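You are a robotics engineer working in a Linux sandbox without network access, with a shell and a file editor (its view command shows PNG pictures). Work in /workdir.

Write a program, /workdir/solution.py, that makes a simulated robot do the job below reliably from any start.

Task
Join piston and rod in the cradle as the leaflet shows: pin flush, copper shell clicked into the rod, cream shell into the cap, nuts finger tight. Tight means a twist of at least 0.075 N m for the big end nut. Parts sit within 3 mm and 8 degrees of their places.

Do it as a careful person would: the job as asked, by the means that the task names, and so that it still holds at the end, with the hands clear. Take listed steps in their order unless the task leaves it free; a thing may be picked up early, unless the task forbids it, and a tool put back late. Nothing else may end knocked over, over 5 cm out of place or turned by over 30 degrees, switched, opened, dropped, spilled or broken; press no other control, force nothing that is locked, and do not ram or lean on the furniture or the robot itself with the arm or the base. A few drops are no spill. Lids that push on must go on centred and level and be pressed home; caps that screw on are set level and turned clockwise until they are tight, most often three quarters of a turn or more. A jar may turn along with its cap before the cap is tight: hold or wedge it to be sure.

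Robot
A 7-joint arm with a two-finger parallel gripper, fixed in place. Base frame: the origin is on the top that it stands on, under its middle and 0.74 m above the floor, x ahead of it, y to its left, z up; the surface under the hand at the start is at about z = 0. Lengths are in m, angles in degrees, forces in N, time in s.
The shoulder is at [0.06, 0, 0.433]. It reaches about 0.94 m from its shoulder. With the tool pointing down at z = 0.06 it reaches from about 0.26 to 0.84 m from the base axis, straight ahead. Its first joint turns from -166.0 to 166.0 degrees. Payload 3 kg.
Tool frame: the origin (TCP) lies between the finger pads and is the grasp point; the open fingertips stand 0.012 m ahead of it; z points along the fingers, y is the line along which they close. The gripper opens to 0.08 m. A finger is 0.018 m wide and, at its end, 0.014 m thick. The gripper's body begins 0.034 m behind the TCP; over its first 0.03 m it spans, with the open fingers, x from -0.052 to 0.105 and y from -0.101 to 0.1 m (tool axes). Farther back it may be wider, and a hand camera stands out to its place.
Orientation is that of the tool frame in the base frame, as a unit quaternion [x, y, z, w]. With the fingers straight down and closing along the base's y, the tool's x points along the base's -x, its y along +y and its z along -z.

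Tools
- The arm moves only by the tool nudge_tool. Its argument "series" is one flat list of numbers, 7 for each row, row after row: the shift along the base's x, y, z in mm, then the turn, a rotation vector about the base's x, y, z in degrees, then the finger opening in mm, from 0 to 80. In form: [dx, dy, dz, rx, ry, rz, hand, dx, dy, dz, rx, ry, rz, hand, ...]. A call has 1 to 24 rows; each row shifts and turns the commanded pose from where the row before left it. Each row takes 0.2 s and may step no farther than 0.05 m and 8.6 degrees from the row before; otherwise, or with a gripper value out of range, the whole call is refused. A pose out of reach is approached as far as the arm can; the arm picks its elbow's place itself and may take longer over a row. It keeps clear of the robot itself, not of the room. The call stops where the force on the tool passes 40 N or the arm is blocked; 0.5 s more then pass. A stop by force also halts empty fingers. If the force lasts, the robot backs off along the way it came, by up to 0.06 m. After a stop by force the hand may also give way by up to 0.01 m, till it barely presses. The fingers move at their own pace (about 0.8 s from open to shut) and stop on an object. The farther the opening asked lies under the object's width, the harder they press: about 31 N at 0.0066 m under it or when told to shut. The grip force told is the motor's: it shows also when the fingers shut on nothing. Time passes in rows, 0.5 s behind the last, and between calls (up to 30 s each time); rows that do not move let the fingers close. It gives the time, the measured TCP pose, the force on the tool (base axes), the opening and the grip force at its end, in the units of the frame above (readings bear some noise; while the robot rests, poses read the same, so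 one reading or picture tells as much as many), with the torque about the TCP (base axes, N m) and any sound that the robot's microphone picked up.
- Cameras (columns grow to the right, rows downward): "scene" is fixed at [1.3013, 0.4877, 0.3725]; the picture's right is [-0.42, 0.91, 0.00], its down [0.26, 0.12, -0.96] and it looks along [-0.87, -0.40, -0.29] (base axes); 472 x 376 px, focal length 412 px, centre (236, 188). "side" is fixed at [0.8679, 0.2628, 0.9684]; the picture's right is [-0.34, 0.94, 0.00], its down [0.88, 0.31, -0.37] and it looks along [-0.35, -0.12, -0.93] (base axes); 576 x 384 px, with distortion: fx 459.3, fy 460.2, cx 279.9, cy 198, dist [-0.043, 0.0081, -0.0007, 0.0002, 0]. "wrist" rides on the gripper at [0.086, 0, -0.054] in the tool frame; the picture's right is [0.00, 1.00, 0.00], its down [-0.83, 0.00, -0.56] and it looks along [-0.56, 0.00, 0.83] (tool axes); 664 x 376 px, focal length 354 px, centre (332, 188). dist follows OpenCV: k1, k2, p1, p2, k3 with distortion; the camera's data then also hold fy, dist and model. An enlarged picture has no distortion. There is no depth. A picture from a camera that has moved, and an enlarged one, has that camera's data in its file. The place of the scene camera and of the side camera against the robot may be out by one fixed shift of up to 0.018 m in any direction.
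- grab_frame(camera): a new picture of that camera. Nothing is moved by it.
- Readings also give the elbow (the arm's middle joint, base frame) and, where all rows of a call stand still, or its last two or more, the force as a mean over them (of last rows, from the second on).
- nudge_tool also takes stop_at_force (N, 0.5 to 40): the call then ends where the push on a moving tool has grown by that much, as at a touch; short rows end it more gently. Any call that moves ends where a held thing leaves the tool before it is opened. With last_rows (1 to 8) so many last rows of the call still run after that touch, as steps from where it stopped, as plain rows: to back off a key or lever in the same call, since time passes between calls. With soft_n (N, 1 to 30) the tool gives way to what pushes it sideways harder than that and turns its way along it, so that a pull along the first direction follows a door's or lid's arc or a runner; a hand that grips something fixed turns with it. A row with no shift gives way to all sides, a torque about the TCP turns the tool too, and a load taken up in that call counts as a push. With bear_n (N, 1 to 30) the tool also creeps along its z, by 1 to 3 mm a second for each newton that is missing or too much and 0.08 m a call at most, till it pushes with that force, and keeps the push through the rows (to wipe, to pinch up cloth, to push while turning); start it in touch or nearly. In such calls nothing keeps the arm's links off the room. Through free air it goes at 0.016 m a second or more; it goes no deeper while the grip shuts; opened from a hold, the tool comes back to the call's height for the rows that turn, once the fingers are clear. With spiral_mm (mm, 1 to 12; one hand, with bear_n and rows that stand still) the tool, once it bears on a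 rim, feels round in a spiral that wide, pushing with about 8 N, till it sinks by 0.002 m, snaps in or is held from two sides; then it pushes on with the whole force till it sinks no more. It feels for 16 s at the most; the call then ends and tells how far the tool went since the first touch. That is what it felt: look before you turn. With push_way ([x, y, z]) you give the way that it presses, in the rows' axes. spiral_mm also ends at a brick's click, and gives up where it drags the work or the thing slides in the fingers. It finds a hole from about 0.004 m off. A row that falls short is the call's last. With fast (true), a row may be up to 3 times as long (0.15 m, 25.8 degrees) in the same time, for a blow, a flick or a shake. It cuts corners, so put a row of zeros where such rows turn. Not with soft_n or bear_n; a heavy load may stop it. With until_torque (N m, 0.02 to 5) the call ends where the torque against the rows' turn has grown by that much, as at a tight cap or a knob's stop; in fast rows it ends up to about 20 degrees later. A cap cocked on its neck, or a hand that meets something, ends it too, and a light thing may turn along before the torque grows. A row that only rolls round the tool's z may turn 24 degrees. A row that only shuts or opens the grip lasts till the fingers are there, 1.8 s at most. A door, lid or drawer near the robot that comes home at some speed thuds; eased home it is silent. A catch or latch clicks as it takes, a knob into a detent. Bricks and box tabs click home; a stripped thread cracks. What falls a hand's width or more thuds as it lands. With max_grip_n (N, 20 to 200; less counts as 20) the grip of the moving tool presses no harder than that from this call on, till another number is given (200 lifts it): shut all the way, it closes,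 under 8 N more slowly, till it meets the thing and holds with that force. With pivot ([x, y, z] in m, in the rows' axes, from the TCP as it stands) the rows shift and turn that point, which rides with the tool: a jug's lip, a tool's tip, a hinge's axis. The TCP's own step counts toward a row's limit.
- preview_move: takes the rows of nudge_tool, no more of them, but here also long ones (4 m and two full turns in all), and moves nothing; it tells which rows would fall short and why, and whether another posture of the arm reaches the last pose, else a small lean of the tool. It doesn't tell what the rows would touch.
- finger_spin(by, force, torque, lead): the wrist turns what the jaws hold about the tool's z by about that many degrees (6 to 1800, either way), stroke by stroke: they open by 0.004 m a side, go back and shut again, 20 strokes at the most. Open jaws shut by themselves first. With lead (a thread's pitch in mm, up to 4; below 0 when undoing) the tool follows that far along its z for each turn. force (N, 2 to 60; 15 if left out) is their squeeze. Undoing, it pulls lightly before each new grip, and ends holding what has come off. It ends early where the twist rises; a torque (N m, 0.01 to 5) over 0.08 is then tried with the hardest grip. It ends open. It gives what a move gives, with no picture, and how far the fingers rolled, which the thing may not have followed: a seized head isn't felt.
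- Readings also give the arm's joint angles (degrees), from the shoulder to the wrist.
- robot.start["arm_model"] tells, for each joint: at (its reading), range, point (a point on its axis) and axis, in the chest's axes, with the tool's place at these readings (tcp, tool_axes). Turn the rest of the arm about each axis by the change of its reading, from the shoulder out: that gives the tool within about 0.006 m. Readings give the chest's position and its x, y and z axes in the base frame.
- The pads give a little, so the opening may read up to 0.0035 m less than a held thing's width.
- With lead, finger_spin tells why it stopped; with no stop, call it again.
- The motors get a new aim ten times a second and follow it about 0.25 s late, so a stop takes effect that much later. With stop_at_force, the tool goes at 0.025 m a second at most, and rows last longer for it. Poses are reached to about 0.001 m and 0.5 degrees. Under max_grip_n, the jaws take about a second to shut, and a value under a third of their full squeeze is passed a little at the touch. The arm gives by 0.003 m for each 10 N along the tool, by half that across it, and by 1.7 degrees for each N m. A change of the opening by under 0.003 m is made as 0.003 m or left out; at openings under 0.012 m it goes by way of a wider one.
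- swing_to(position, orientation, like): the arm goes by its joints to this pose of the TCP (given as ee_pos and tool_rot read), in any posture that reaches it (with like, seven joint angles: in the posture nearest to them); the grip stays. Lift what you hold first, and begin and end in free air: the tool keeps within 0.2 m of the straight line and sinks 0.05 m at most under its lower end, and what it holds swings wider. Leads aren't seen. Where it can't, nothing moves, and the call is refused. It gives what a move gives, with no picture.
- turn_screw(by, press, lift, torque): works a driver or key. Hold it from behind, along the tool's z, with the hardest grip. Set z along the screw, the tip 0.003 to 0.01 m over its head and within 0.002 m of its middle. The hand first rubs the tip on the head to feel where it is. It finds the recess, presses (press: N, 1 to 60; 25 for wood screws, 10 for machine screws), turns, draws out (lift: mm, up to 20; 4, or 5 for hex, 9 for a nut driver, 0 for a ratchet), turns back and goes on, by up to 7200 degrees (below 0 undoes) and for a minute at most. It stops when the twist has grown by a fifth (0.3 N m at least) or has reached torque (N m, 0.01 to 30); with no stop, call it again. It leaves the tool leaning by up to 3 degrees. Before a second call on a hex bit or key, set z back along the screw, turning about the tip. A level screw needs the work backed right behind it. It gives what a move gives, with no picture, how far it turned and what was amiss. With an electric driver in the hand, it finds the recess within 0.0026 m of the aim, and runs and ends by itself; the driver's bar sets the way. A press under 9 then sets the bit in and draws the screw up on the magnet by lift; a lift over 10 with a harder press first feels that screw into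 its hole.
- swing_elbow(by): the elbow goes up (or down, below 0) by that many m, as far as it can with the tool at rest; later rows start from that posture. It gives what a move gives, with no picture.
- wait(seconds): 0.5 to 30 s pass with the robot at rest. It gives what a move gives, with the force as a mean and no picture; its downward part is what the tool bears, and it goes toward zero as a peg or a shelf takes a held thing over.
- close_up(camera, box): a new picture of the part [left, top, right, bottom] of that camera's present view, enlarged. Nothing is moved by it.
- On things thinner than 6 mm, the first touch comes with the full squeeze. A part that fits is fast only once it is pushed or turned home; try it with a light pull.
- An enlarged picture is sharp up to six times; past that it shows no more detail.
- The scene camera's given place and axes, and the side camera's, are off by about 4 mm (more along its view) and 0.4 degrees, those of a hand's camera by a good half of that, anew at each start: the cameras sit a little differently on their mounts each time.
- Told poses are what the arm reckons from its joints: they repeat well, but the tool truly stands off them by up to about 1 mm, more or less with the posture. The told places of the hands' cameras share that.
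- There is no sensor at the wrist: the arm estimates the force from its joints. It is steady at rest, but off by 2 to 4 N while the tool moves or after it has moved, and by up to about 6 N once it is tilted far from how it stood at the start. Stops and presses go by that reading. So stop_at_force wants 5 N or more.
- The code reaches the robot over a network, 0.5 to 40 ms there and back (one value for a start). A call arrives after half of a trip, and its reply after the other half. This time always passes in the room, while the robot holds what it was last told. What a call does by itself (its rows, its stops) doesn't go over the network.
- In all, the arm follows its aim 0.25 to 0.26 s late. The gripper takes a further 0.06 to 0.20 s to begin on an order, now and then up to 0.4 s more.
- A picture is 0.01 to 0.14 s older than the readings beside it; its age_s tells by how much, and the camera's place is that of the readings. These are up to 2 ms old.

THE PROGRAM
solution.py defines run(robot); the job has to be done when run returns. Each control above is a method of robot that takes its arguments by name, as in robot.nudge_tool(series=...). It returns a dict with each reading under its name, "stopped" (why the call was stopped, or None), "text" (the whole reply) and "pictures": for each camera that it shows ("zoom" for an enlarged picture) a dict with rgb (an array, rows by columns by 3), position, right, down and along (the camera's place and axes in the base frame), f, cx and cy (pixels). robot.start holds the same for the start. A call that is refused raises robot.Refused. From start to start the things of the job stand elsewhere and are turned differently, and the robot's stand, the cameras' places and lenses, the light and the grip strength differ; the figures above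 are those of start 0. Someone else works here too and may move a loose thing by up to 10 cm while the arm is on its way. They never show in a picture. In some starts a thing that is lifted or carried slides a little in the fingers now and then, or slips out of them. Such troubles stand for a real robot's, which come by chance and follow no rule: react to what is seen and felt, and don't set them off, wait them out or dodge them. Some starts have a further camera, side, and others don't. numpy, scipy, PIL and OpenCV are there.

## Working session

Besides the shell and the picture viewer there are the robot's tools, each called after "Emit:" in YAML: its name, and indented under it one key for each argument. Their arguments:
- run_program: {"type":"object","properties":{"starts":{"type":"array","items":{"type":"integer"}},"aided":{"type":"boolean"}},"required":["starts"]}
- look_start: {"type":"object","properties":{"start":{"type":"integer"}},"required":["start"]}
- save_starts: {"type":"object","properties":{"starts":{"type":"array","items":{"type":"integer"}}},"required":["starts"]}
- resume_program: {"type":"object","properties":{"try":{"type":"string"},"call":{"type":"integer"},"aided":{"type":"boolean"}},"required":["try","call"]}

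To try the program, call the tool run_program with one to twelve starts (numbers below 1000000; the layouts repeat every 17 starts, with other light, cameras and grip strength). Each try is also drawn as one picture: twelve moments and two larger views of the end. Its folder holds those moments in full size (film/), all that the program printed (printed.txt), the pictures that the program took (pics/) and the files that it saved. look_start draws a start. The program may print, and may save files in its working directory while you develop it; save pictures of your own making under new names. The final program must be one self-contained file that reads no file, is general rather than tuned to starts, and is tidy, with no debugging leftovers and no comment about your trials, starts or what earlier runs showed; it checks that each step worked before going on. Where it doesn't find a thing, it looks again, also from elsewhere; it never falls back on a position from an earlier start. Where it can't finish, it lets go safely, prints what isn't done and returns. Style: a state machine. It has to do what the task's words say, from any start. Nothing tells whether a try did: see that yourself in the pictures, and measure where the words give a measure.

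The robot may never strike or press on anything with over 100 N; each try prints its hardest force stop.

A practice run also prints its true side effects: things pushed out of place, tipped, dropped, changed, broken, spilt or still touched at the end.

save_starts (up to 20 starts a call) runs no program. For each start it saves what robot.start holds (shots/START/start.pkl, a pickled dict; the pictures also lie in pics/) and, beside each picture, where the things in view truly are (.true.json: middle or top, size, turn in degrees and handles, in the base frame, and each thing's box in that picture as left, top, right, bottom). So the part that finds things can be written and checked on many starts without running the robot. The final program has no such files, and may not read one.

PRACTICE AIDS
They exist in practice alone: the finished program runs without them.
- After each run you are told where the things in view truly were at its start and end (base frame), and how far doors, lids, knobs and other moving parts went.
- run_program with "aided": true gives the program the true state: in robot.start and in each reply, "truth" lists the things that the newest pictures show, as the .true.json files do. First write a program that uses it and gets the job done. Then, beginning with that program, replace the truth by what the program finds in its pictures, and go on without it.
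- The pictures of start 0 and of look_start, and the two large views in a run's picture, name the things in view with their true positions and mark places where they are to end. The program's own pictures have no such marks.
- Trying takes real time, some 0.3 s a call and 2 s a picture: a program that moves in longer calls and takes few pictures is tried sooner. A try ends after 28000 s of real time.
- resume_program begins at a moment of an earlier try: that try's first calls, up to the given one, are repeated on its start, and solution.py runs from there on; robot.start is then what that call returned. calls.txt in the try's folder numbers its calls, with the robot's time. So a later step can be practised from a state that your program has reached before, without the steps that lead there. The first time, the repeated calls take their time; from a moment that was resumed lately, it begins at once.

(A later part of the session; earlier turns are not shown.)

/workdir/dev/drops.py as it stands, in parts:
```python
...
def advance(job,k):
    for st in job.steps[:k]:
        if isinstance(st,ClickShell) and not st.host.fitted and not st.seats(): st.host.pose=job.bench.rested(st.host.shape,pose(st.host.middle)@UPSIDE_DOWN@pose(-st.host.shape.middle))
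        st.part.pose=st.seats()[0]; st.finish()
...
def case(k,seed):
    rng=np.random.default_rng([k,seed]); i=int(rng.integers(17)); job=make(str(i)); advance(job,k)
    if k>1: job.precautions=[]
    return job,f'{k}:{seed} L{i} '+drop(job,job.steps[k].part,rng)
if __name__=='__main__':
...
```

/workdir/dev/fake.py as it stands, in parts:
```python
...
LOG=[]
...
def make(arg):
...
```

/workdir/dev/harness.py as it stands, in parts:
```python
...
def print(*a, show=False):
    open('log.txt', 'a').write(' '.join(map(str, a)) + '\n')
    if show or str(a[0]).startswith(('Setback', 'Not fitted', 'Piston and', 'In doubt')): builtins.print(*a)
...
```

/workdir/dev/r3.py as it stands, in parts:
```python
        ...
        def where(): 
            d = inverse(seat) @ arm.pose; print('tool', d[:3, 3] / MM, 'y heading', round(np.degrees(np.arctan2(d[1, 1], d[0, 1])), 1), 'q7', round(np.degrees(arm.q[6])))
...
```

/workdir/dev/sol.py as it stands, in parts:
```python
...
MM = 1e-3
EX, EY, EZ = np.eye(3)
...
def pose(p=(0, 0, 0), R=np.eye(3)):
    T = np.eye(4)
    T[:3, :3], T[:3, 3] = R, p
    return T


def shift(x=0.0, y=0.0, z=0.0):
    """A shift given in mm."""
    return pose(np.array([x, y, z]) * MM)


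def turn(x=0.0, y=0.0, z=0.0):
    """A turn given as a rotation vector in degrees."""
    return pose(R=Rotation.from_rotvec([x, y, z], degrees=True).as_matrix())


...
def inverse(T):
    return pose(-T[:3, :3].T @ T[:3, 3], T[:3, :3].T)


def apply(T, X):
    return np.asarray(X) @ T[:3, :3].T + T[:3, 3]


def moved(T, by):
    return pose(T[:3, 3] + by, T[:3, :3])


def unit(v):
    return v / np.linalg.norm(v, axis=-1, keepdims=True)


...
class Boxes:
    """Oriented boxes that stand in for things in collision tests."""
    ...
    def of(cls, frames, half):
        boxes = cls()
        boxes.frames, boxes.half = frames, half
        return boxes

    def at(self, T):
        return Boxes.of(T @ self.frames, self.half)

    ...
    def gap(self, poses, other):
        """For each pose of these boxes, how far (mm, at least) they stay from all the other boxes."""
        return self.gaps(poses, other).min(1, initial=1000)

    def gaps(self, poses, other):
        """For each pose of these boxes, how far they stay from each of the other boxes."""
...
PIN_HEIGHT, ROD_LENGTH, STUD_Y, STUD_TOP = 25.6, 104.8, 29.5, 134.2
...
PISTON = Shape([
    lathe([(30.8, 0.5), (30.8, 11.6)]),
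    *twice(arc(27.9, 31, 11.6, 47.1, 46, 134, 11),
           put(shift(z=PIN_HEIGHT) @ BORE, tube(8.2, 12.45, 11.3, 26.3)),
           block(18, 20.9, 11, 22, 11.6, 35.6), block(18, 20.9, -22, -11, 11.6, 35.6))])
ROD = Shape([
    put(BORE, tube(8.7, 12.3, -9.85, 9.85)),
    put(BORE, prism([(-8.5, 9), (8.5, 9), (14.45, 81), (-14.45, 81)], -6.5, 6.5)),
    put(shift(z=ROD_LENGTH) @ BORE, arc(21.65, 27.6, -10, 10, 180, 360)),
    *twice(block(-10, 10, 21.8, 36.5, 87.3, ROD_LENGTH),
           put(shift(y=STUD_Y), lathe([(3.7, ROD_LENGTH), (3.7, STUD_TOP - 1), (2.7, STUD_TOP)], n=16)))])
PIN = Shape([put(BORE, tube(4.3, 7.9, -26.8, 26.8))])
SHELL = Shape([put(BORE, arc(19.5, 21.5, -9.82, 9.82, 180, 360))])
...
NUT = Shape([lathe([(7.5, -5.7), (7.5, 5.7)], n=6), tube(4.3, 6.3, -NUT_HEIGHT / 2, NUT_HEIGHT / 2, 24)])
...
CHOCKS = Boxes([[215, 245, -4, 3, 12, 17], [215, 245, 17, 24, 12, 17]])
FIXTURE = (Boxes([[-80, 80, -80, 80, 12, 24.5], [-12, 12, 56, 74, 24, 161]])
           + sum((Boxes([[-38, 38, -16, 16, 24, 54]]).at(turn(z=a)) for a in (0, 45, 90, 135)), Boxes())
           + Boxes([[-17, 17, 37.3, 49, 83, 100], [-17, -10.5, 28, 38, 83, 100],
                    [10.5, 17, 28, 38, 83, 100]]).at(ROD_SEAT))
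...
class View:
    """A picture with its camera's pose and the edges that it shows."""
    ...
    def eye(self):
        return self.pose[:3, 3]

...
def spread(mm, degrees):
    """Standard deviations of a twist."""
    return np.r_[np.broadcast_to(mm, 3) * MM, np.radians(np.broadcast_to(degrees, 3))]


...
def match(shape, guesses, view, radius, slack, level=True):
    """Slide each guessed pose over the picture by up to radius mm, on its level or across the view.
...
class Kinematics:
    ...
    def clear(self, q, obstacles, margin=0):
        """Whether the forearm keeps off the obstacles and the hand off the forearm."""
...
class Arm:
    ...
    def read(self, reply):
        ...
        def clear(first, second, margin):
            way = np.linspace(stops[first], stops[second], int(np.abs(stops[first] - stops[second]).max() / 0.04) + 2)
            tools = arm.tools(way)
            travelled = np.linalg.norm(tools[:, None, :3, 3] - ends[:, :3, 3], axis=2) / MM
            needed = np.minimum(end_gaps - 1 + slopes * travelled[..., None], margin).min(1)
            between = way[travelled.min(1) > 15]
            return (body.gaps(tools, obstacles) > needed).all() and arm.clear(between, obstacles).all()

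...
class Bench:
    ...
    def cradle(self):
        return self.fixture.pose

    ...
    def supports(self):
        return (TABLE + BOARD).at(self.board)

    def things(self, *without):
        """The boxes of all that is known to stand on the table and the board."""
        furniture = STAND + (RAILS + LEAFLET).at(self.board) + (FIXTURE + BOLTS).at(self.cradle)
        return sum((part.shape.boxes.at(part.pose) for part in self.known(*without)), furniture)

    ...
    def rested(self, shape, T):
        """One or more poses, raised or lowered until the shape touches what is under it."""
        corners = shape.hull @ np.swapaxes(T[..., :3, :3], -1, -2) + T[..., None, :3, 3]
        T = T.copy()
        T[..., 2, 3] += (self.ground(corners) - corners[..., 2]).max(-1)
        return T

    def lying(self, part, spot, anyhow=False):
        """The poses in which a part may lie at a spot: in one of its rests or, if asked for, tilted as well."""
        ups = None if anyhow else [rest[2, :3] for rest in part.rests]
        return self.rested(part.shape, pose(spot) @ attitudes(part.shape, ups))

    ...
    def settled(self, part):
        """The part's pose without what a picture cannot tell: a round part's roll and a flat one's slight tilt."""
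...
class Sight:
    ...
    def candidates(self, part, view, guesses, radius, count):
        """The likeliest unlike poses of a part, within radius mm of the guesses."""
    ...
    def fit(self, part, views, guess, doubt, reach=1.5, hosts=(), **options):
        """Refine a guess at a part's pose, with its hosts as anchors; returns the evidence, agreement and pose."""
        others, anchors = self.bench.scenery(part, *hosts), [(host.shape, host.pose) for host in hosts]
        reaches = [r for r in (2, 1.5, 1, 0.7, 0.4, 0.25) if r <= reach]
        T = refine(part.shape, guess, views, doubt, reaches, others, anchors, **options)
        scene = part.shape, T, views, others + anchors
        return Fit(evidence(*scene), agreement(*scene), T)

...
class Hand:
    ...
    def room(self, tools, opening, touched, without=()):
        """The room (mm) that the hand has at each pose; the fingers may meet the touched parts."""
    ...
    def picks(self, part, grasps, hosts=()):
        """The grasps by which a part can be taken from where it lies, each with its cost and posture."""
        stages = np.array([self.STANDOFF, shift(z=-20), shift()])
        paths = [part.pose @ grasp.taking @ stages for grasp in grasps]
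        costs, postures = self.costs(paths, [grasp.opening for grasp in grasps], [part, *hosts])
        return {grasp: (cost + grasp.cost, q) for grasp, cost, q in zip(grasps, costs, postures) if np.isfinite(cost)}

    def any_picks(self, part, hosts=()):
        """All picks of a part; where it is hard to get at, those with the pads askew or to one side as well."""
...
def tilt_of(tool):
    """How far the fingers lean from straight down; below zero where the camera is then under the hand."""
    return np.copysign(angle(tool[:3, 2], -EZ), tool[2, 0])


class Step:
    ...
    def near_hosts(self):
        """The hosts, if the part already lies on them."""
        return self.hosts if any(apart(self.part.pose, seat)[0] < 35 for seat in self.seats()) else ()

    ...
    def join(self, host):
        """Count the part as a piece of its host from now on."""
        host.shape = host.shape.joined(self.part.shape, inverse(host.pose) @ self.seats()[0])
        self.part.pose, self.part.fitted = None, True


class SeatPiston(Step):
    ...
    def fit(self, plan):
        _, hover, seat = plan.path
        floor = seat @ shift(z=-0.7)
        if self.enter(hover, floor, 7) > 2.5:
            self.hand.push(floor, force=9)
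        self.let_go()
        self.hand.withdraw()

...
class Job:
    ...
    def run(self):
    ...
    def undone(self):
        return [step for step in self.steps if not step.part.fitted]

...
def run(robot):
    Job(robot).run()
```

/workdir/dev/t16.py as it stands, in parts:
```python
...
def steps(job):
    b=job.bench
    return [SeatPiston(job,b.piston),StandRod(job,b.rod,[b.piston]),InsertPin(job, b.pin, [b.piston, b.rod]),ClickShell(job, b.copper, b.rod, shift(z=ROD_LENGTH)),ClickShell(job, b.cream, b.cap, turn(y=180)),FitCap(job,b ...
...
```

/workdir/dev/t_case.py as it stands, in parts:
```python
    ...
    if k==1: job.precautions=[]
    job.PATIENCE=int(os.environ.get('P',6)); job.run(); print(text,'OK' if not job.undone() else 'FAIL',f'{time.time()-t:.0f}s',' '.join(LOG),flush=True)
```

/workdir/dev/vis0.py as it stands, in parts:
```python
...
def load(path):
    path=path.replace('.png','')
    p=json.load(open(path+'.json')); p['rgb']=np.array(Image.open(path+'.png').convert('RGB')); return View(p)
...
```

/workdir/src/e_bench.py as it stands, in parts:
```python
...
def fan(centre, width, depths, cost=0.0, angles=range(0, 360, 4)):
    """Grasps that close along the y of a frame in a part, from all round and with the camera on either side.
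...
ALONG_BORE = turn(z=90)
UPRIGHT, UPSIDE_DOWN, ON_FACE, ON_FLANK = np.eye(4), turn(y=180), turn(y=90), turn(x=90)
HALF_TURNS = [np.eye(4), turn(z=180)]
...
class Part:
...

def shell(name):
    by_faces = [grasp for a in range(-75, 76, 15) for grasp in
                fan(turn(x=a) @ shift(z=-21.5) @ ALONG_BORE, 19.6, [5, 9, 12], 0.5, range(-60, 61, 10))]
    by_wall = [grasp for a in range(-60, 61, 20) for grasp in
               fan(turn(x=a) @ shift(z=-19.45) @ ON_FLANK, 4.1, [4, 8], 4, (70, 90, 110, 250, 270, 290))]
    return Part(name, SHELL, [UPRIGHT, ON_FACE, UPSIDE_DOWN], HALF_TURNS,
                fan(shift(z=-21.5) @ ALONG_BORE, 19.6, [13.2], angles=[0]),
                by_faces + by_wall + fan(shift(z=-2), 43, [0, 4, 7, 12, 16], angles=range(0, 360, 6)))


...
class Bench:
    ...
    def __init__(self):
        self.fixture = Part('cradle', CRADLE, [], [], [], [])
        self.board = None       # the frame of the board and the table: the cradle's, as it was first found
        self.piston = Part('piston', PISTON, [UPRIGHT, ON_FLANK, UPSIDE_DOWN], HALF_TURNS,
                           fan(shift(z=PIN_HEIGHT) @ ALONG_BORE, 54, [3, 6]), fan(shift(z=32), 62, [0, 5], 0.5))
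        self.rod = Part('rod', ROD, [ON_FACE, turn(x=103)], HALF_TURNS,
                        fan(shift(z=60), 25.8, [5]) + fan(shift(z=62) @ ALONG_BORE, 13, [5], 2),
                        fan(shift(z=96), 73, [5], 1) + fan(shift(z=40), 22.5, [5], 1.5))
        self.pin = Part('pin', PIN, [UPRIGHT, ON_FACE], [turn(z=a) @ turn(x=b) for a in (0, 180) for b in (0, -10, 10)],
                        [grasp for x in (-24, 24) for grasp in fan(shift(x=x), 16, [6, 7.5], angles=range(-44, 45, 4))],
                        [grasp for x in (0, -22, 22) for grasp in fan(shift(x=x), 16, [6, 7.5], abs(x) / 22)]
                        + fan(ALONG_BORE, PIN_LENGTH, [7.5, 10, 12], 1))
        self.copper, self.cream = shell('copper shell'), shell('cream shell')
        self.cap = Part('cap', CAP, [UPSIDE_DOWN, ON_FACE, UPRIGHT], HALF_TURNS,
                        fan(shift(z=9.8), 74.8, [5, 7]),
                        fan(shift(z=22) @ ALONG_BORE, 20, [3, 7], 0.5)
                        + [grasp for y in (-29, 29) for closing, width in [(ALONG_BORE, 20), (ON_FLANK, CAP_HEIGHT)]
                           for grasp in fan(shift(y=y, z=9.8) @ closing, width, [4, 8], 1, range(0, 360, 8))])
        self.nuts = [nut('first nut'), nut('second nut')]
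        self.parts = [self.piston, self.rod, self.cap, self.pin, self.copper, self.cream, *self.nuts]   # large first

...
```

View /tmp/m.png

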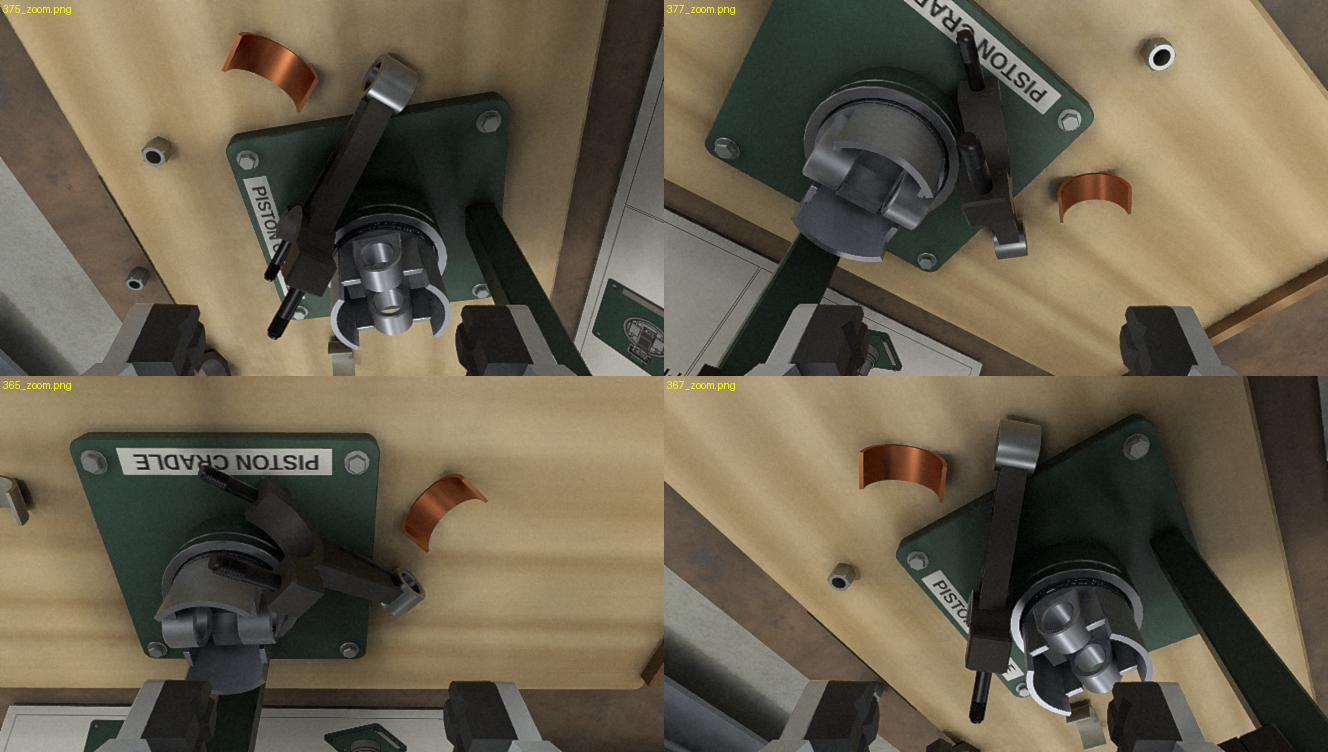

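```bash
cd /workdir && cat src/c_vision.py
```

```text
# ------------------------------------------------------------------------------------ vision

CHANCE = 0.35       # the share of any outline that falls on edges in a busy picture


class View:
    """A picture with its camera's pose and the edges that it shows."""
    BINS = 12

    def __init__(self, picture, correction=np.eye(4)):
        axes = np.c_[picture['right'], picture['down'], picture['along']]
        self.told = pose(picture['position'], Rotation.from_matrix(axes).as_matrix())
        self.pose = self.nominal = self.told @ correction
        self.f, self.centre = picture['f'], np.array([picture['cx'], picture['cy']]) - 0.5
        self.tone = cv2.GaussianBlur(np.log(np.float32(picture['rgb']) + 20), (0, 0), 1.0)
        self.size = np.array(self.tone.shape[1::-1])
        self.hand = Boxes()
        dx, dy = (cv2.Sobel(self.tone, cv2.CV_32F, *order) / 8 for order in ((1, 0), (0, 1)))
        channel = np.argmax(dx ** 2 + dy ** 2, 2)[..., None]
        dx, dy = (np.take_along_axis(d, channel, 2)[..., 0] for d in (dx, dy))
        self.noise = max(float(np.median(np.hypot(dx, dy))), 0.003)
        self.edges = cv2.Canny(np.int16(dx * 1e4), np.int16(dy * 1e4), self.noise * 2.5e4,
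                               self.noise * 4.5e4, L2gradient=True) > 0
        self.facing, self.strength = np.arctan2(dy, dx)[self.edges], np.hypot(dx, dy)[self.edges] / self.noise
        self.distance = np.ones((self.BINS, *self.edges.shape), np.uint8)       # to edges, in quarter pixels
        for k, layer in enumerate(self.distance):
            layer[self.edges] = np.abs(np.sin(self.facing - k * np.pi / self.BINS)) > 0.3
            layer[:] = 4 * np.minimum(cv2.distanceTransform(layer, cv2.DIST_L2, 3), 63.75)

    @property
    def eye(self):
        return self.pose[:3, 3]

    def project(self, points):
        local = (points - self.eye) @ self.pose[:3, :3]
        return self.centre + self.f * local[..., :2] / np.maximum(local[..., 2:], 1e-3)

    def on_plane(self, pixels, height):
        """Where the rays of some pixels meet a level plane."""
        flat = (np.asarray(pixels) - self.centre) / self.f
        rays = np.concatenate([flat, np.ones_like(flat[..., :1])], -1) @ self.pose[:3, :3].T
        return self.eye + rays * (height - self.eye[2]) / np.minimum(rays[..., 2:], -1e-3)

    def scale(self, point):
        """Pixels for each mm at a point."""
        return self.f * MM / max((point - self.eye) @ self.pose[:3, 2], 0.02)

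    def inside(self, pixels):
        return ((pixels > 3) & (pixels < self.size - 4)).all(-1)

    def trace(self, points, directions):
        """The pixels of points on edges, and the edges' normals in the picture."""
        pixels = self.project(points)
        along = self.project(points + 1e-4 * directions) - pixels
        return pixels, unit(along[:, ::-1] * [1, -1] + 1e-12)

    def bins(self, normals):
        return np.round(np.arctan2(normals[:, 1], normals[:, 0]) * self.BINS / np.pi).astype(int) % self.BINS

    def visible(self, shape, T, others=(), count=500, creases=True):
        """The outline of a shape, in its own frame, as far as nothing hides it in this view."""
        points, directions = shape.outline(apply(inverse(T), self.eye), count, creases)
        world = apply(T, points)
        seen = self.inside(self.project(world)) & ~self.hand.at(self.pose).block(self.eye, world)
        for other, place in others:
            back = inverse(place)
            seen &= ~other.hides(apply(back, self.eye), apply(back, world))
        return points[seen], directions[seen]

    def search(self, pixels, normals, reach):
        """How far along its normal the likeliest edge lies from each pixel, and how clear it is."""
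        steps = np.arange(-int(2 * reach) - 3, int(2 * reach) + 4)
        profile = 0
        for aside in (-1.5, 0, 1.5):
            start = pixels + aside * normals[:, ::-1] * [1, -1]
            at = (start[:, None] + steps[:, None] * normals[:, None]).astype(np.float32)
            profile = profile + cv2.remap(self.tone, at, None, cv2.INTER_LINEAR, None, cv2.BORDER_REPLICATE) / 3
        slope = np.abs(profile[:, 2:] - profile[:, :-2]).max(2) / 2
        before, here, after = slope[:, :-2], slope[:, 1:-1], slope[:, 2:]
        clarity = np.clip((here / self.noise - 2) / 6, 0, 1) * ((here > before) & (here >= after))
        offset = steps[2:-2] + 0.5 * (before - after) / np.minimum(before - 2 * here + after, -1e-9)
        likely = np.sqrt(clarity) * here ** 0.25 * np.exp(-0.5 * (steps[2:-2] / reach) ** 2)
        best = np.arange(len(pixels)), likely.argmax(1)
        return np.where(clarity[best] > 0, offset[best], 0), clarity[best]


def stitch(upper, lower):
    """Two pictures, one above the other and at the same exposure."""
    gain = np.float32(np.median((upper[-1] + 1.0) / (lower[0] + 1.0), axis=0))
    return np.vstack([upper / np.sqrt(gain), lower * np.sqrt(gain)])


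def hits(shape, T, views, others=()):
    """For each visible point of a shape's outline, whether it lies on an edge of the pictures."""
    found = []
    for view in views:
        points, directions = view.visible(shape, T, others)
        pixels, normals = view.trace(apply(T, points), directions @ T[:3, :3].T)
        x, y = np.round(pixels).astype(int).T
        slack = max(1.5, 0.35 * view.scale(apply(T, shape.middle)))
        found += list(view.distance[view.bins(normals), y, x] <= 4 * slack)
    return np.array(found)


def agreement(shape, T, views, others=()):
    """The share of a shape's visible outline that the pictures bear out."""
    found = hits(shape, T, views, others)
    return found.sum() / max(len(found), 60 * len(views))


def evidence(shape, T, views, others=()):
    """How much more of a shape's outline the pictures bear out than chance would."""
    return (hits(shape, T, views, others) - CHANCE).sum()


def edge_equations(view, T, outline, reach):
    """Weighted equations for the twist of a pose that brings an outline onto a picture's edges."""
    points, directions = outline
    world = apply(T, points)
    pixels, normals = view.trace(world, directions @ T[:3, :3].T)
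    scale = view.scale(world.mean(0))
    reach = max(reach * scale, 1.5)
    offset, clarity = view.search(pixels, normals, reach)
    local = (world - view.eye) @ view.pose[:3, :3]
    pull = np.c_[normals, -(normals * local[:, :2]).sum(1) / local[:, 2]] * view.f / local[:, 2:]
    pull = pull @ view.pose[:3, :3].T
    weight = np.sqrt(clarity) / (1 + (offset / (0.6 * reach)) ** 2) / (1.0 + 0.3 * scale + 0.3 * reach)
    return world, pull * weight[:, None], offset * weight


def twist_rows(T, world, pull):
    """How a twist of the frame T moves points along their pull."""
    pull, arm = pull @ T[:3, :3], (world - T[:3, 3]) @ T[:3, :3]
    return np.c_[pull, np.cross(arm, pull)]


def spread(mm, degrees):
    """Standard deviations of a twist."""
    return np.r_[np.broadcast_to(mm, 3) * MM, np.radians(np.broadcast_to(degrees, 3))]


def refine(shape, T, views, doubt, reaches, others=(), anchors=(), sway=0.4, about=None):
    """Fit the pose of a shape to pictures, from a guess with the given doubt about a frame of the shape.

    Each view may stand off its pose by about sway mm; anchors, things with known poses, tell how.
    Returns the pose; the views' poses are corrected in place.
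    """
    deviation = np.r_[doubt, np.full(3 * len(views), sway * MM + 1e-9)]
    about = pose(shape.middle) if about is None else about
    state, guess = np.zeros(len(deviation)), T
    for view in views:
        view.pose = view.nominal
    for reach in reaches:
        things = [(shape, T), *anchors]
        outlines = [[view.visible(*thing, [*others, *things[:k], *things[k + 1:]], creases=reach < 0.8)
                     for k, thing in enumerate(things)] for view in views]
        for _ in range(2):
            normal, right = np.diag(deviation ** -2), -state / deviation ** 2
            for i, view in enumerate(views):
                for k, outline in enumerate(outlines[i]):
                    if len(outline[0]) < 8:
                        continue
                    place = things[k][1] if k else T
                    world, pull, offset = edge_equations(view, place, outline, min(reach, 1.0) if k else reach)
                    rows = np.zeros((len(pull), len(state)))
                    rows[:, 6 + 3 * i:9 + 3 * i] = -pull
                    if k == 0:
                        rows[:, :6] = twist_rows(T @ about, world, pull)
                    normal, right = normal + rows.T @ rows, right + rows.T @ offset
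            state = state + np.linalg.solve(normal, right)
            T = guess @ about @ twist(state[:6]) @ inverse(about)
            for i, view in enumerate(views):
                view.pose = moved(view.nominal, state[6 + 3 * i:9 + 3 * i])
    return T


def match(shape, guesses, view, radius, slack, level=True):
    """Slide each guessed pose over the picture by up to radius mm, on its level or across the view.

    Returns the poses, the best first.
    """
    scale = view.scale(apply(guesses[0], shape.middle))
    slack = max(slack * scale, 1.5)
    stride, span = max(int(slack), 1), int(radius * scale)
    steps = np.arange(-(span // stride), span // stride + 1) * stride
    pad = span + 1
    table = np.uint8(255 * np.exp(-0.5 * (np.arange(256) / 4 / slack) ** 2))
    merit = np.pad([cv2.LUT(layer, table) for layer in view.distance], [(0, 0), (pad, pad), (pad, pad)])
    slides = (steps[:, None] * merit.shape[2] + steps).ravel()
    results = []
    for T in guesses:
        eye = apply(inverse(T), view.eye)
        points, directions = shape.sketch(eye) if len(guesses) > 80 else view.visible(shape, T, count=300)
        pixels, normals = view.trace(apply(T, points), directions @ T[:3, :3].T)
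        seen = view.inside(pixels)
        x, y = np.round(pixels[seen]).astype(int).T + pad
        cells = np.ravel_multi_index((view.bins(normals[seen]), y, x), merit.shape)
        scores = merit.ravel()[cells[:, None] + slides].sum(0) / 255 - CHANCE * seen.sum()
        slide = steps[list(divmod(scores.argmax(), len(steps)))][::-1]
        middle = apply(T, shape.middle)
        if level:
            found = view.on_plane(view.project(middle) + slide, middle[2])
        else:
            found = middle + view.pose[:3, :2] @ slide * MM / view.scale(middle)
        results.append((scores.max(), moved(T, found - middle)))
    return [T for _, T in sorted(results, key=lambda result: -result[0])]


def calibrate(cradle, views, finger_view, tips):
    """Fit the camera's error on its mount and the cradle's pose to pictures of the cradle and the fingertips."""
    finger_view.pose = finger_view.told = MOUNT
    finger_view.hand = Boxes()
    sights = [(finger_view, tips, np.eye(4))] + [(view, CRADLE, cradle) for view in views]
    slides = [T[:3, 3] - match(shape, [T], view, 14, 1.0, level=False)[0][:3, 3] for view, shape, T in sights]
    state = np.r_[np.zeros(12), np.ravel(slides)]
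    deviation = np.r_[spread(3, 0.25), spread([20, 20, 1], [0.03, 0.03, 5]),
                      np.repeat([0.02] + [0.5] * len(views), 3) * MM]
    for reach in (1.5, 1.5, 1.5, 1, 1, 1, 0.7, 0.5, 0.3, 0.3):
        correction, place = twist(state[:6]), cradle @ twist(state[6:12])
        normal, right = np.diag(deviation ** -2), -state / deviation ** 2
        for i, (view, shape, T) in enumerate(sights):
            own, T = slice(12 + 3 * i, 15 + 3 * i), place if i else T
            view.pose = moved(view.told @ correction, state[own])
            world, pull, offset = edge_equations(view, T, view.visible(shape, T, (), 900, reach < 0.8), reach)
            rows = np.zeros((len(pull), len(state)))
            rows[:, :6], rows[:, own] = -twist_rows(view.pose, world, pull), -pull
            if i:
                rows[:, 6:12] = twist_rows(T, world, pull)
            normal, right = normal + rows.T @ rows, right + rows.T @ offset
        state = state + np.linalg.solve(normal, right)
    return twist(state[:6]), cradle @ twist(state[6:12])


def peaks(field, width, count):
    """The pixels and heights of the highest peaks of a field."""
    rows, columns = np.nonzero((field > 0) & (field == cv2.dilate(field, np.ones((int(width) | 1,) * 2, np.uint8))))
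    best = np.argsort(-field[rows, columns])[:count]
    return np.c_[columns, rows][best], field[rows, columns][best]


def green_spots(view, count=3):
    """The places at the height of the cradle's plate that are greenest against their surroundings."""
    green = view.tone[..., 1] - view.tone[..., 0]
    width = 50 * view.scale(view.on_plane(view.centre, 0))
    contrast = cv2.GaussianBlur(green, (0, 0), width) - cv2.GaussianBlur(green, (0, 0), 2 * width)
    return view.on_plane(peaks(contrast, 31, count)[0], PLATE_TOP * MM) * [1, 1, 0]


def busy_spots(view, chosen, radius, count):
    """The pixels round which the chosen edges of a picture run in most directions, and how busy it is there."""
    width, cell = 0.55 * radius / MM * view.scale(view.on_plane(view.centre, 0)), 4
    rows, columns = np.array(np.nonzero(view.edges)) // cell
    weights = chosen * np.clip(view.strength / 15, 0, 1)
    sums = np.zeros((*(view.size[::-1] // cell + 1), 3))
    np.add.at(sums, (rows, columns), weights[:, None] * np.cos(np.outer(view.facing, [0, 2, 2]) - [0, 0, np.pi / 2]))
    sums = cv2.GaussianBlur(sums, (0, 0), width / cell, borderType=cv2.BORDER_CONSTANT)
    pixels, heights = peaks(sums[..., 0] - 0.75 * np.hypot(sums[..., 1], sums[..., 2]), 2 * width / cell, count)
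    return (pixels + 0.5) * cell, heights * width / cell ** 2


def redness(view, T):
    """How much redder than blue a shell looks."""
    points = [(x, 20.5 * np.cos(a), -20.5 * np.sin(a)) for x in (-6, 0, 6) for a in np.linspace(0.2, np.pi - 0.2, 15)]
    x, y = np.clip(view.project(apply(T, np.array(points) * MM)), 0, view.size - 1).astype(int).T
    return np.median(view.tone[y, x, 0] - view.tone[y, x, 2])


def wobbles(shape):
    """Small turns about a shape's middle."""
    about = pose(shape.middle)
    return np.array([about @ turn(*a) @ inverse(about) for a in product((-7, -3.5, 0, 3.5, 7), repeat=3)])


def attitudes(shape, ups=None):
    """Poses about a shape's middle, turned all round each of some upward directions; by default, all that differ."""
    step = np.clip(0.22 / shape.radius, 3, 15)
    if ups is None:
        step, height = max(step, 10), np.linspace(-0.995, 0.995, 240)
        around = np.arange(len(height)) * np.pi * (3 - np.sqrt(5))
        ups = np.c_[np.sqrt(1 - height ** 2)[:, None] * np.c_[np.cos(around), np.sin(around)], height]
        ups = ups[ups[:, 1] > 0]
    yaws = [turn(z=a) for a in np.arange(0, 360, step)]
    return np.concatenate([yaws @ (aligning(up, EZ) @ pose(-shape.middle)) for up in ups])
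```

```bash
cd /workdir && cp -r src dev/src_045 && cd dev && cat > t_931.py <<'E'
from drops import *
import json
from PIL import Image
d='/workdir/runs/046_start931/pics/'
def view(n):
    p=json.load(open(d+f'{n}_zoom.json')); p['rgb']=np.array(Image.open(d+f'{n}_zoom.png').convert('RGB')); return View(p)
def setup():
    job=make('13'); advance(job,1); job.precautions=[]; b=job.bench
    b.copper.pose=b.rested(SHELL,pose([.386,.324,.02])@turn(z=-131)@pose(-SHELL.middle))
    try: b.rod.pose=pickle.load(open('/workdir/dev/rod931.pkl','rb')); return job
    except FileNotFoundError: pass
    vs=[view(375),view(377)]; v=vs[0]; fits=[]
    for T in job.sight.candidates(b.rod,v,b.lying(b.rod,np.array([.366,.385,.049]),True),15,4):
        ray=unit(apply(T,ROD.middle)-v.eye)*MM
        g=match(ROD,[moved(T,ray*k) for k in np.arange(-20,20,.5)],vs[1],5,.45)[0]
        fits.append(job.sight.fit(b.rod,vs,g,spread(4,6),2,sway=3))
    f=max(fits,key=lambda f:f.evidence); print(f.agreement,f.evidence,apply(f.pose,ROD.middle))
    b.rod.pose=moved(f.pose,[.366,.385,.049]-apply(f.pose,ROD.middle))
    b.rod.pose=moved(b.rod.pose,-EZ*MM*ROD.boxes.gap(b.rod.pose,b.supports())[0]) if 0 else b.rod.pose
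    pickle.dump(b.rod.pose,open('/workdir/dev/rod931.pkl','wb')); return job
if __name__=='__main__':
    job=setup(); b=job.bench; h=job.hand; part=b.rod
    print((inverse(b.cradle)@part.pose).round(3), ROD.boxes.gap(part.pose,b.supports()), ROD.boxes.gap(part.pose,b.things(part)))
    gs=part.grasps+part.other_grasps
    print(len(h.picks(part,gs,job.steps[1].near_hosts())), len(h.any_picks(part)))
    for w in sorted({g.width for g in gs}):
        some=[g for g in gs if g.width==w]; room=h.room([part.pose@g.taking for g in some],some[0].opening,[part]); print(w,room.max().round(1),len(h.picks(part,some)))
    LOG.clear(); job.steps=job.steps[:2]; job.review=job.leave=lambda:None; job.run(); print(' | '.join(LOG))
E
python3 t_931.py
```

```text
0.7075038284839203 233.45 [0.37 0.39 0.05]
[[ 0.65 -0.28  0.71 -0.1 ]
 [ 0.76  0.23 -0.6   0.02]
 [ 0.    0.93  0.36  0.03]
 [ 0.    0.    0.    1.  ]] [-1.02] [-5.38]
0 9
13 -10.4 0
22.5 -55.1 0
25.8 -47.3 0
73 -34.3 0
Lay:rod c12.8 skew | Sta:rod c5.7
```

```bash
cd /workdir/dev && cat > lean.py <<'E'
"""usage: lean.py steps n seed0 [full]: let the step's part come to rest leaning on things near its way; count those that can't be taken"""
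from drops import *
def bowl(shape):
    if shape is SHELL: return sum((Boxes([[-9.8,9.8,-4.2,4.2,-21.5,-19.3]]).at(turn(x=a)) for a in np.arange(-78.75,79,22.5)),Boxes())
    if shape is PIN: return sum((Boxes([[-26.8,26.8,-7.3,7.3,-3.05,3.05]]).at(turn(x=a)) for a in (0,45,90,135)),Boxes())
    if shape is NUT: return sum((Boxes([[-6.5,6.5,-3.75,3.75,-6.7,6.7]]).at(turn(z=a)) for a in (0,60,120)),Boxes())
    if shape is PISTON: return sum((Boxes([[-28.6,28.6,-11.9,11.9,.5,47]]).at(turn(z=a)) for a in (0,45,90,135)),Boxes())
    return shape.boxes
def com(shape): return np.array([0,0,.066]) if shape is ROD else np.array([0,0,.018]) if shape is PISTON else np.array([0,0,-.013]) if shape is SHELL else shape.middle
def settle(job,part,rng):
    b=job.bench; body=bowl(part.shape); c=com(part.shape)
    world=b.supports()+b.things(part)+CHOCKS.at(b.board)
    for _ in range(200):
        mid=b.cradle[:3,3]+rng.uniform(0,1)**2*(part.middle-b.cradle[:3,3])+[*rng.normal(0,0.05,2),0]
        T=pose([*mid[:2],0],Rotation.random(random_state=rng).as_matrix())@pose(-c)
        zs=np.arange(0.32,0,-0.001); gaps=body.gap([moved(T,EZ*z) for z in zs],world); T=moved(T,EZ*zs[np.argmax(gaps<0.1)-1])
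        near=world.gaps(np.eye(4),world)[0]*0==0
        near=Boxes([[-130,130,-130,130,-400,130]]).gaps(pose(apply(T,c)),world)[0]<0; w=Boxes.of(world.frames[near],world.half[near]); stuck=0
        for it in range(500):
            s=rng.choice([.3,1,3]); v=rng.normal(0,s,(60,6))*np.r_[MM,MM,MM,[MM/part.shape.radius*1.5]*3]; v[:,2]=-abs(v[:,2])*.5
            v=v[-v[:,2]>0.12*np.linalg.norm(v[:,:2],axis=1)]
            p=apply(T,c); cand=np.array([pose(p+x[:3],Rotation.from_rotvec(x[3:]).as_matrix())@pose(-p)@T for x in v])
            ok=body.gap(cand,w)>0
            if ok.any(): T=cand[np.argmin(np.where(ok,v[:,2],9))]; stuck=0
            else: stuck+=1
            if stuck>12: break
        mid=apply(T,part.shape.middle); cc=apply(inverse(b.cradle),mid)/MM
        touching=body.gap(T,b.things(part))[0]<1
        if -225<cc[1]<145 and np.hypot(*mid[:2])>0.27 and cc[2]<110 and touching and body.gap(T,b.supports()+FIXTURE.at(b.cradle))[0]<1:
            part.pose=T; part.pose=b.settled(part); return f"lean {part.name} {cc.round()} up{T[2,:3].round(1)}"
    return 'none'
def lean_case(k,seed):
    rng=np.random.default_rng([k,seed,1]); i=int(rng.integers(17)); job=make(str(i)); advance(job,k); job.precautions=[]
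    f=f'/tmp/lean/{k}_{seed}.pkl'; part=job.steps[k].part
    try: part.pose,text=pickle.load(open(f,'rb'))
    except FileNotFoundError:
        text=settle(job,part,rng); os.makedirs('/tmp/lean',exist_ok=True); pickle.dump((part.pose,text),open(f,'wb'))
    return job,f'{k}:{seed} L{i} '+text
if __name__=='__main__':
  for k in map(int,sys.argv[1].split(',')):
    bad=0; t=time.time()
    for seed in range(int(sys.argv[3]),int(sys.argv[3])+int(sys.argv[2])):
        LOG.clear(); job,text=lean_case(k,seed); st=job.steps[k]
        if len(sys.argv)>4:
            job.steps=job.steps[:k+1]; job.review=job.leave=lambda:None; job.PATIENCE=6
            try: job.run()
            except Exception: LOG.append(traceback.format_exc())
            ok=not job.undone()
        else: ok=len(job.hand.any_picks(st.part,st.near_hosts()))>0
        bad+=not ok
        if not ok or '!!' in ''.join(LOG): print(text,'OK' if ok else 'FAIL',' | '.join(dict.fromkeys(LOG)).replace('\n',''),flush=True)
    print('step',k,'failed',bad,'of',sys.argv[2],f'{time.time()-t:.0f}s',flush=True)
E
(OMP_NUM_THREADS=1 timeout 560 python3 lean.py 1,2,5 30 0 > /tmp/l1.txt 2>&1 & OMP_NUM_THREADS=1 timeout 560 python3 lean.py 0,3,6 30 0 > /tmp/l2.txt 2>&1; wait); cat /tmp/l1.txt /tmp/l2.txt
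```

```text
1:2 L10 lean rod [-10. 130.  22.] up[-1.   0.3  0.1] FAIL 
1:13 L7 lean rod [-49.  84.  36.] up[-1.  -0.   0.2] FAIL 
1:21 L5 lean rod [73. -6. 35.] up[ 1. -0.  0.] FAIL 
1:26 L16 lean rod [-72.  40.  39.] up[ 1.  -0.   0.1] FAIL 
step 1 failed 4 of 30 58s
2:15 L9 lean pin [41. 31. 32.] up[-0.  -0.7  0.7] FAIL 
step 2 failed 1 of 30 66s
5:9 L8 lean cap [-53.  13.  39.] up[-0. -0.  1.] FAIL 
step 5 failed 1 of 30 53s
0:23 L5 lean piston [-111.   60.   41.] up[ 0.7  0.7 -0. ] FAIL 
0:25 L4 lean piston [-70. -24.  53.] up[-0.7  0.7  0. ] FAIL 
step 0 failed 2 of 30 45s
step 3 failed 0 of 30 81s
6:7 L16 lean first nut [33. 58. 31.] up[-1.  0. -0.] FAIL 
6:22 L14 lean first nut [23. 49. 31.] up[-0.  0.  1.] FAIL 
step 6 failed 2 of 30 98s
```

```bash
cd /workdir && python3 - <<'E'
p='src/e_bench.py'; s=open(p).read()
old=s[s.index("        self.rod = Part('rod'"):s.index("        self.pin = Part('pin'")]
s=s.replace(old,"        self.rod = rod('rod')\n")
new='''def rod(name):
    holds = [(shift(z=96), 73, 1), (shift(z=40), 22.5, 1.5), (shift(z=24), 19.6, 3), (shift(), 24.6, 5),
             (shift(z=44) @ ALONG_BORE, 13, 2.5), (shift(z=26) @ ALONG_BORE, 13, 3.5), (ALONG_BORE, 19.7, 5)]
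    for side in (1, -1):
        holds += [(shift(y=side * STUD_Y, z=96) @ ALONG_BORE, 20, 3), (shift(y=side * STUD_Y, z=117), 7.4, 5)]
    return Part(name, ROD, [ON_FACE, turn(x=103)], HALF_TURNS,
                fan(shift(z=60), 25.8, [5]) + fan(shift(z=62) @ ALONG_BORE, 13, [5], 2),
                [grasp for centre, width, cost in holds for grasp in fan(centre, width, [5, 9], cost, range(0, 360, 6))])


def shell(name):'''
s=s.replace("def shell(name):",new)
open(p,'w').write(s)
E
./build.sh; cd dev; python3 t_931.py; cat > t_lwhy.py <<'E'
from lean import *
for a in sys.argv[1:]:
    k,seed=map(int,a.split(':')); job,text=lean_case(k,seed); part=job.steps[k].part; b=job.bench; h=job.hand
    gs=part.grasps+part.other_grasps
    T=np.array([part.pose@g.taking for g in gs])
    room=np.array([min(h.room([t,t@shift(z=-20),t@shift(z=-42)],g.opening,[part])) for t,g in zip(T,gs)])
    print(text,'base',(part.middle/MM).round(),'axes',(inverse(b.cradle)@part.pose)[:3,[0,2]].T.round(2).tolist(),'free',(room>0).sum(),'picks',len(h.picks(part,gs)),len(h.any_picks(part)))
    for i in np.argsort(-room)[:3]:
        print('  w',gs[i].width,'room',room[i].round(1),'tilt',round(tilt_of(T[i])),end=''); why(job,[T[i]],gs[i].opening,[part])
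E
python3 t_lwhy.py 1:2 1:13 1:21 1:26 2:15 5:9 0:23 0:25 6:7 6:22
```

```text
[[ 0.65 -0.28  0.71 -0.1 ]
 [ 0.76  0.23 -0.6   0.02]
 [ 0.    0.93  0.36  0.03]
 [ 0.    0.    0.    1.  ]] [-1.02] [-5.38]
8 156
7.4 1.4 0
13 9.1 8
19.6 -60.3 0
19.7 -2.0 0
20 -0.2 0
22.5 -54.0 0
24.6 -68.5 0
25.8 -47.3 0
73 -32.8 0
Lay:rod c12.3 skew 12s | Sta:rod c3.7
1:2 L10 lean rod [-10. 130.  22.] up[-1.   0.3  0.1] base [173. 506.  22.] axes [[-0.0, -0.28, -0.96], [-0.97, -0.23, 0.07]] free 0 picks 0 17
  w 7.4 room -8.8 tilt 35    [('hand', 'leaflet', -6.8), ('fingers', 'bolts', 2.4)] [  71.   39.    7.  133. -126.   33.  -44.] [0.4]
  w 7.4 room -8.8 tilt -35    [('hand', 'leaflet', -6.8), ('fingers', 'bolts', 2.4)] [ 106.   44.  -24.  129. -130.   16. -203.] [2.25]
  w 7.4 room -8.8 tilt 30    [('hand', 'leaflet', -6.8), ('fingers', 'bolts', 2.4)] [  68.   39.    9.  132. -117.   29.  -55.] [0.36]
1:13 L7 lean rod [-49.  84.  36.] up[-1.  -0.   0.2] base [320. 304.  36.] axes [[-0.13, -0.16, -0.98], [-0.6, -0.77, 0.2]] free 36 picks 36 223
  w 7.4 room 14.3 tilt 54    [] [ 24.  37.   1. 150. 112.  56.  -8.] [0.27]
  w 7.4 room 12.3 tilt 60    [] [ 18.  40.   2. 149. 108.  61. -10.] [0.24]
  w 7.4 room 11.8 tilt 48    [] [ 29.  35.   0. 150. 116.  50.  -6.] [0.3]
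1:21 L5 lean rod [73. -6. 35.] up[ 1. -0.  0.] base [513.  -2.  34.] axes [[-0.0, 0.0, 1.0], [0.52, 0.85, 0.0]] free 33 picks 33 33
  w 7.4 room 27.5 tilt 30    [] [  9.  47.  -0. 112. -31.  47. -23.] [0.07]
  w 7.4 room 27.0 tilt 36    [] [ 12.  49.  -1. 107. -32.  54. -22.] [0.06]
  w 7.4 room 25.2 tilt 30    [] [  9.  47.  -0. 112. -32.  46. -22.] [0.07]
1:26 L16 lean rod [-72.  40.  39.] up[ 1.  -0.   0.1] base [264. 257.  39.] axes [[0.01, -0.06, 1.0], [0.18, 0.98, 0.06]] free 16 picks 16 82
  w 7.4 room 11.7 tilt 33    [] [ 65.  33.   3. 144. -54.  36.  -4.] [0.13]
  w 7.4 room 9.6 tilt 33    [] [ 65.  34.   4. 144. -55.  36.  -3.] [0.14]
  w 7.4 room 6.8 tilt 27    [] [ 59.  32.   6. 146. -59.  30.  -2.] [0.18]
2:15 L9 lean pin [41. 31. 32.] up[-0.  -0.7  0.7] base [421. 260.  32.] axes [[0.8, -0.6, -0.0], [0.0, -0.0, 1.0]] free 0 picks 0 0
  w 16 room -0.1 tilt 40    [('hand', 'rod', 1.9), ('fingers', 'fixture', -0.3)] [ 29.  51.   1. 106.  15.  63.  10.] [0.04]
  w 16 room -0.1 tilt 40    [('hand', 'rod', 1.9), ('fingers', 'fixture', -1.4)] [ 29.  51.   1. 106.  15.  62.  10.] [0.04]
  w 16 room -0.2 tilt -28    [('hand', 'piston', 1.8), ('fingers', 'fixture', -2.2)] [  20.   45.   11.  117.    3.   44. -162.] [0.13]
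5:9 L8 lean cap [-53.  13.  39.] up[-0. -0.  1.] base [366. 251.  40.] axes [[-1.0, -0.06, -0.0], [-0.0, -0.0, 1.0]] free 0 picks 0 0
  w 74.8 room -0.2 tilt 44    [('hand', 'fixture', 2.3), ('hand', 'rod', 1.8), ('fingers', 'fixture', 0.2), ('fingers', 'bolts', -1.5)] [  41.   53.   -8.  163.  -12.  -30. -182.] [inf]
  w 74.8 room -0.3 tilt -36    [('hand', 'board', 1.7), ('fingers', 'fixture', 0.6), ('fingers', 'bolts', -1.5)] [  71.   40.  -24.  144.  161.   39. -156.] [inf]
  w 74.8 room -0.5 tilt -16    [('hand', 'piston', 1.5), ('fingers', 'bolts', -1.1)] [  85.   45.  -30.  138.  131.   22. -114.] [0.71]
0:23 L5 lean piston [-111.   60.   41.] up[ 0.7  0.7 -0. ] base [329.  65.  41.] axes [[0.69, 0.17, 0.71], [0.24, -0.97, -0.0]] free 0 picks 0 0
  w 62 room -23.2 tilt -47    [('hand', 'table', -9.2), ('hand', 'board', -21.2), ('hand', 'fixture', -20.0), ('hand', 'piston', 2.0), ('wrist', 'fixture', -16.4), ('fingers', 'board', -12.7), ('fingers', 'fixture', -17.4), ('fingers', 'bolts', -11.8)] [ 49.  43. -24. 138.  12.  50.  82.] [0.27]
  w 62 room -24.7 tilt -48    [('hand', 'table', -10.7), ('hand', 'board', -22.7), ('hand', 'fixture', -17.0), ('hand', 'piston', -0.0), ('wrist', 'fixture', -7.8), ('fingers', 'board', -12.9), ('fingers', 'fixture', -18.0), ('fingers', 'bolts', -11.9)] [ -52.   77.   57.  132.  -73.   96. -206.] [inf]
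  w 54 room -25.3 tilt 49    [('hand', 'table', -11.3), ('hand', 'board', -23.3), ('wrist', 'stand', -7.3), ('fingers', 'board', -9.5)] [-23.  39.  10. 160. 137.  55. -93.] [0.74]
0:25 L4 lean piston [-70. -24.  53.] up[-0.7  0.7  0. ] base [382. 213.  53.] axes [[0.62, 0.35, -0.71], [0.5, -0.87, 0.0]] free 0 picks 0 0
  w 62 room -15.3 tilt 49    [('hand', 'table', 0.3), ('hand', 'board', -11.7), ('hand', 'rod', -13.3), ('fingers', 'fixture', -0.1)] [ 18.  37.  -1. 139.  90.  49. -65.] [0.17]
  w 62 room -15.3 tilt -49    [('hand', 'table', 0.3), ('hand', 'board', -11.7), ('hand', 'rod', -13.3), ('fingers', 'fixture', -0.1)] [ -58.   73.   43.  144.  -43.   10. -156.] [1.]
  w 62 room -15.4 tilt 51    [('hand', 'table', -1.4), ('hand', 'board', -13.4), ('hand', 'rod', -11.2), ('fingers', 'fixture', -0.0)] [ 17.  38.  -1. 138.  84.  51. -61.] [0.15]
6:7 L16 lean first nut [33. 58. 31.] up[-1.  0. -0.] base [326. 343.  31.] axes [[-0.01, 0.0, -1.0], [0.96, -0.29, -0.01]] free 0 picks 0 0
  w 15 room -0.4 tilt -42    [('hand', 'board', 1.6), ('hand', 'leaflet', 2.5), ('fingers', 'fixture', -9.5)] [  56.   49.    0.  110.  -10.   63. -137.] [0.04]
  w 15 room -0.4 tilt 42    [('hand', 'board', 1.6), ('hand', 'leaflet', 2.5), ('fingers', 'fixture', -9.5)] [ 57.  49.  -1. 110.  -9.  63.  43.] [0.04]
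  w 15 room -0.8 tilt -39    [('hand', 'leaflet', 1.2), ('fingers', 'fixture', -11.1)] [  56.   47.   -0.  113.  -13.   59. -135.] [0.04]
6:22 L14 lean first nut [23. 49. 31.] up[-0.  0.  1.] base [359. 365.  31.] axes [[0.74, -0.68, 0.0], [0.0, 0.0, 1.0]] free 0 picks 0 0
  w 13 room -2.5 tilt 60    [('hand', 'board', -0.5), ('hand', 'fixture', 0.8), ('wrist', 'leaflet', 2.1), ('fingers', 'fixture', -1.5)] [54. 67. -0. 77. -7. 95. -5.] [0.12]
  w 13 room -3.7 tilt 60    [('hand', 'board', -1.7), ('hand', 'fixture', -1.3), ('hand', 'bolts', 1.6), ('wrist', 'leaflet', 1.9), ('fingers', 'fixture', -3.4)] [54. 67. -0. 78. -7. 95. -5.] [0.12]
  w 13 room -5.4 tilt 60    [('hand', 'board', -3.0), ('hand', 'fixture', -3.4), ('hand', 'bolts', -0.9), ('wrist', 'leaflet', 1.7), ('fingers', 'fixture', -5.3)] [54. 67. -0. 78. -7. 95. -5.] [0.11]
```

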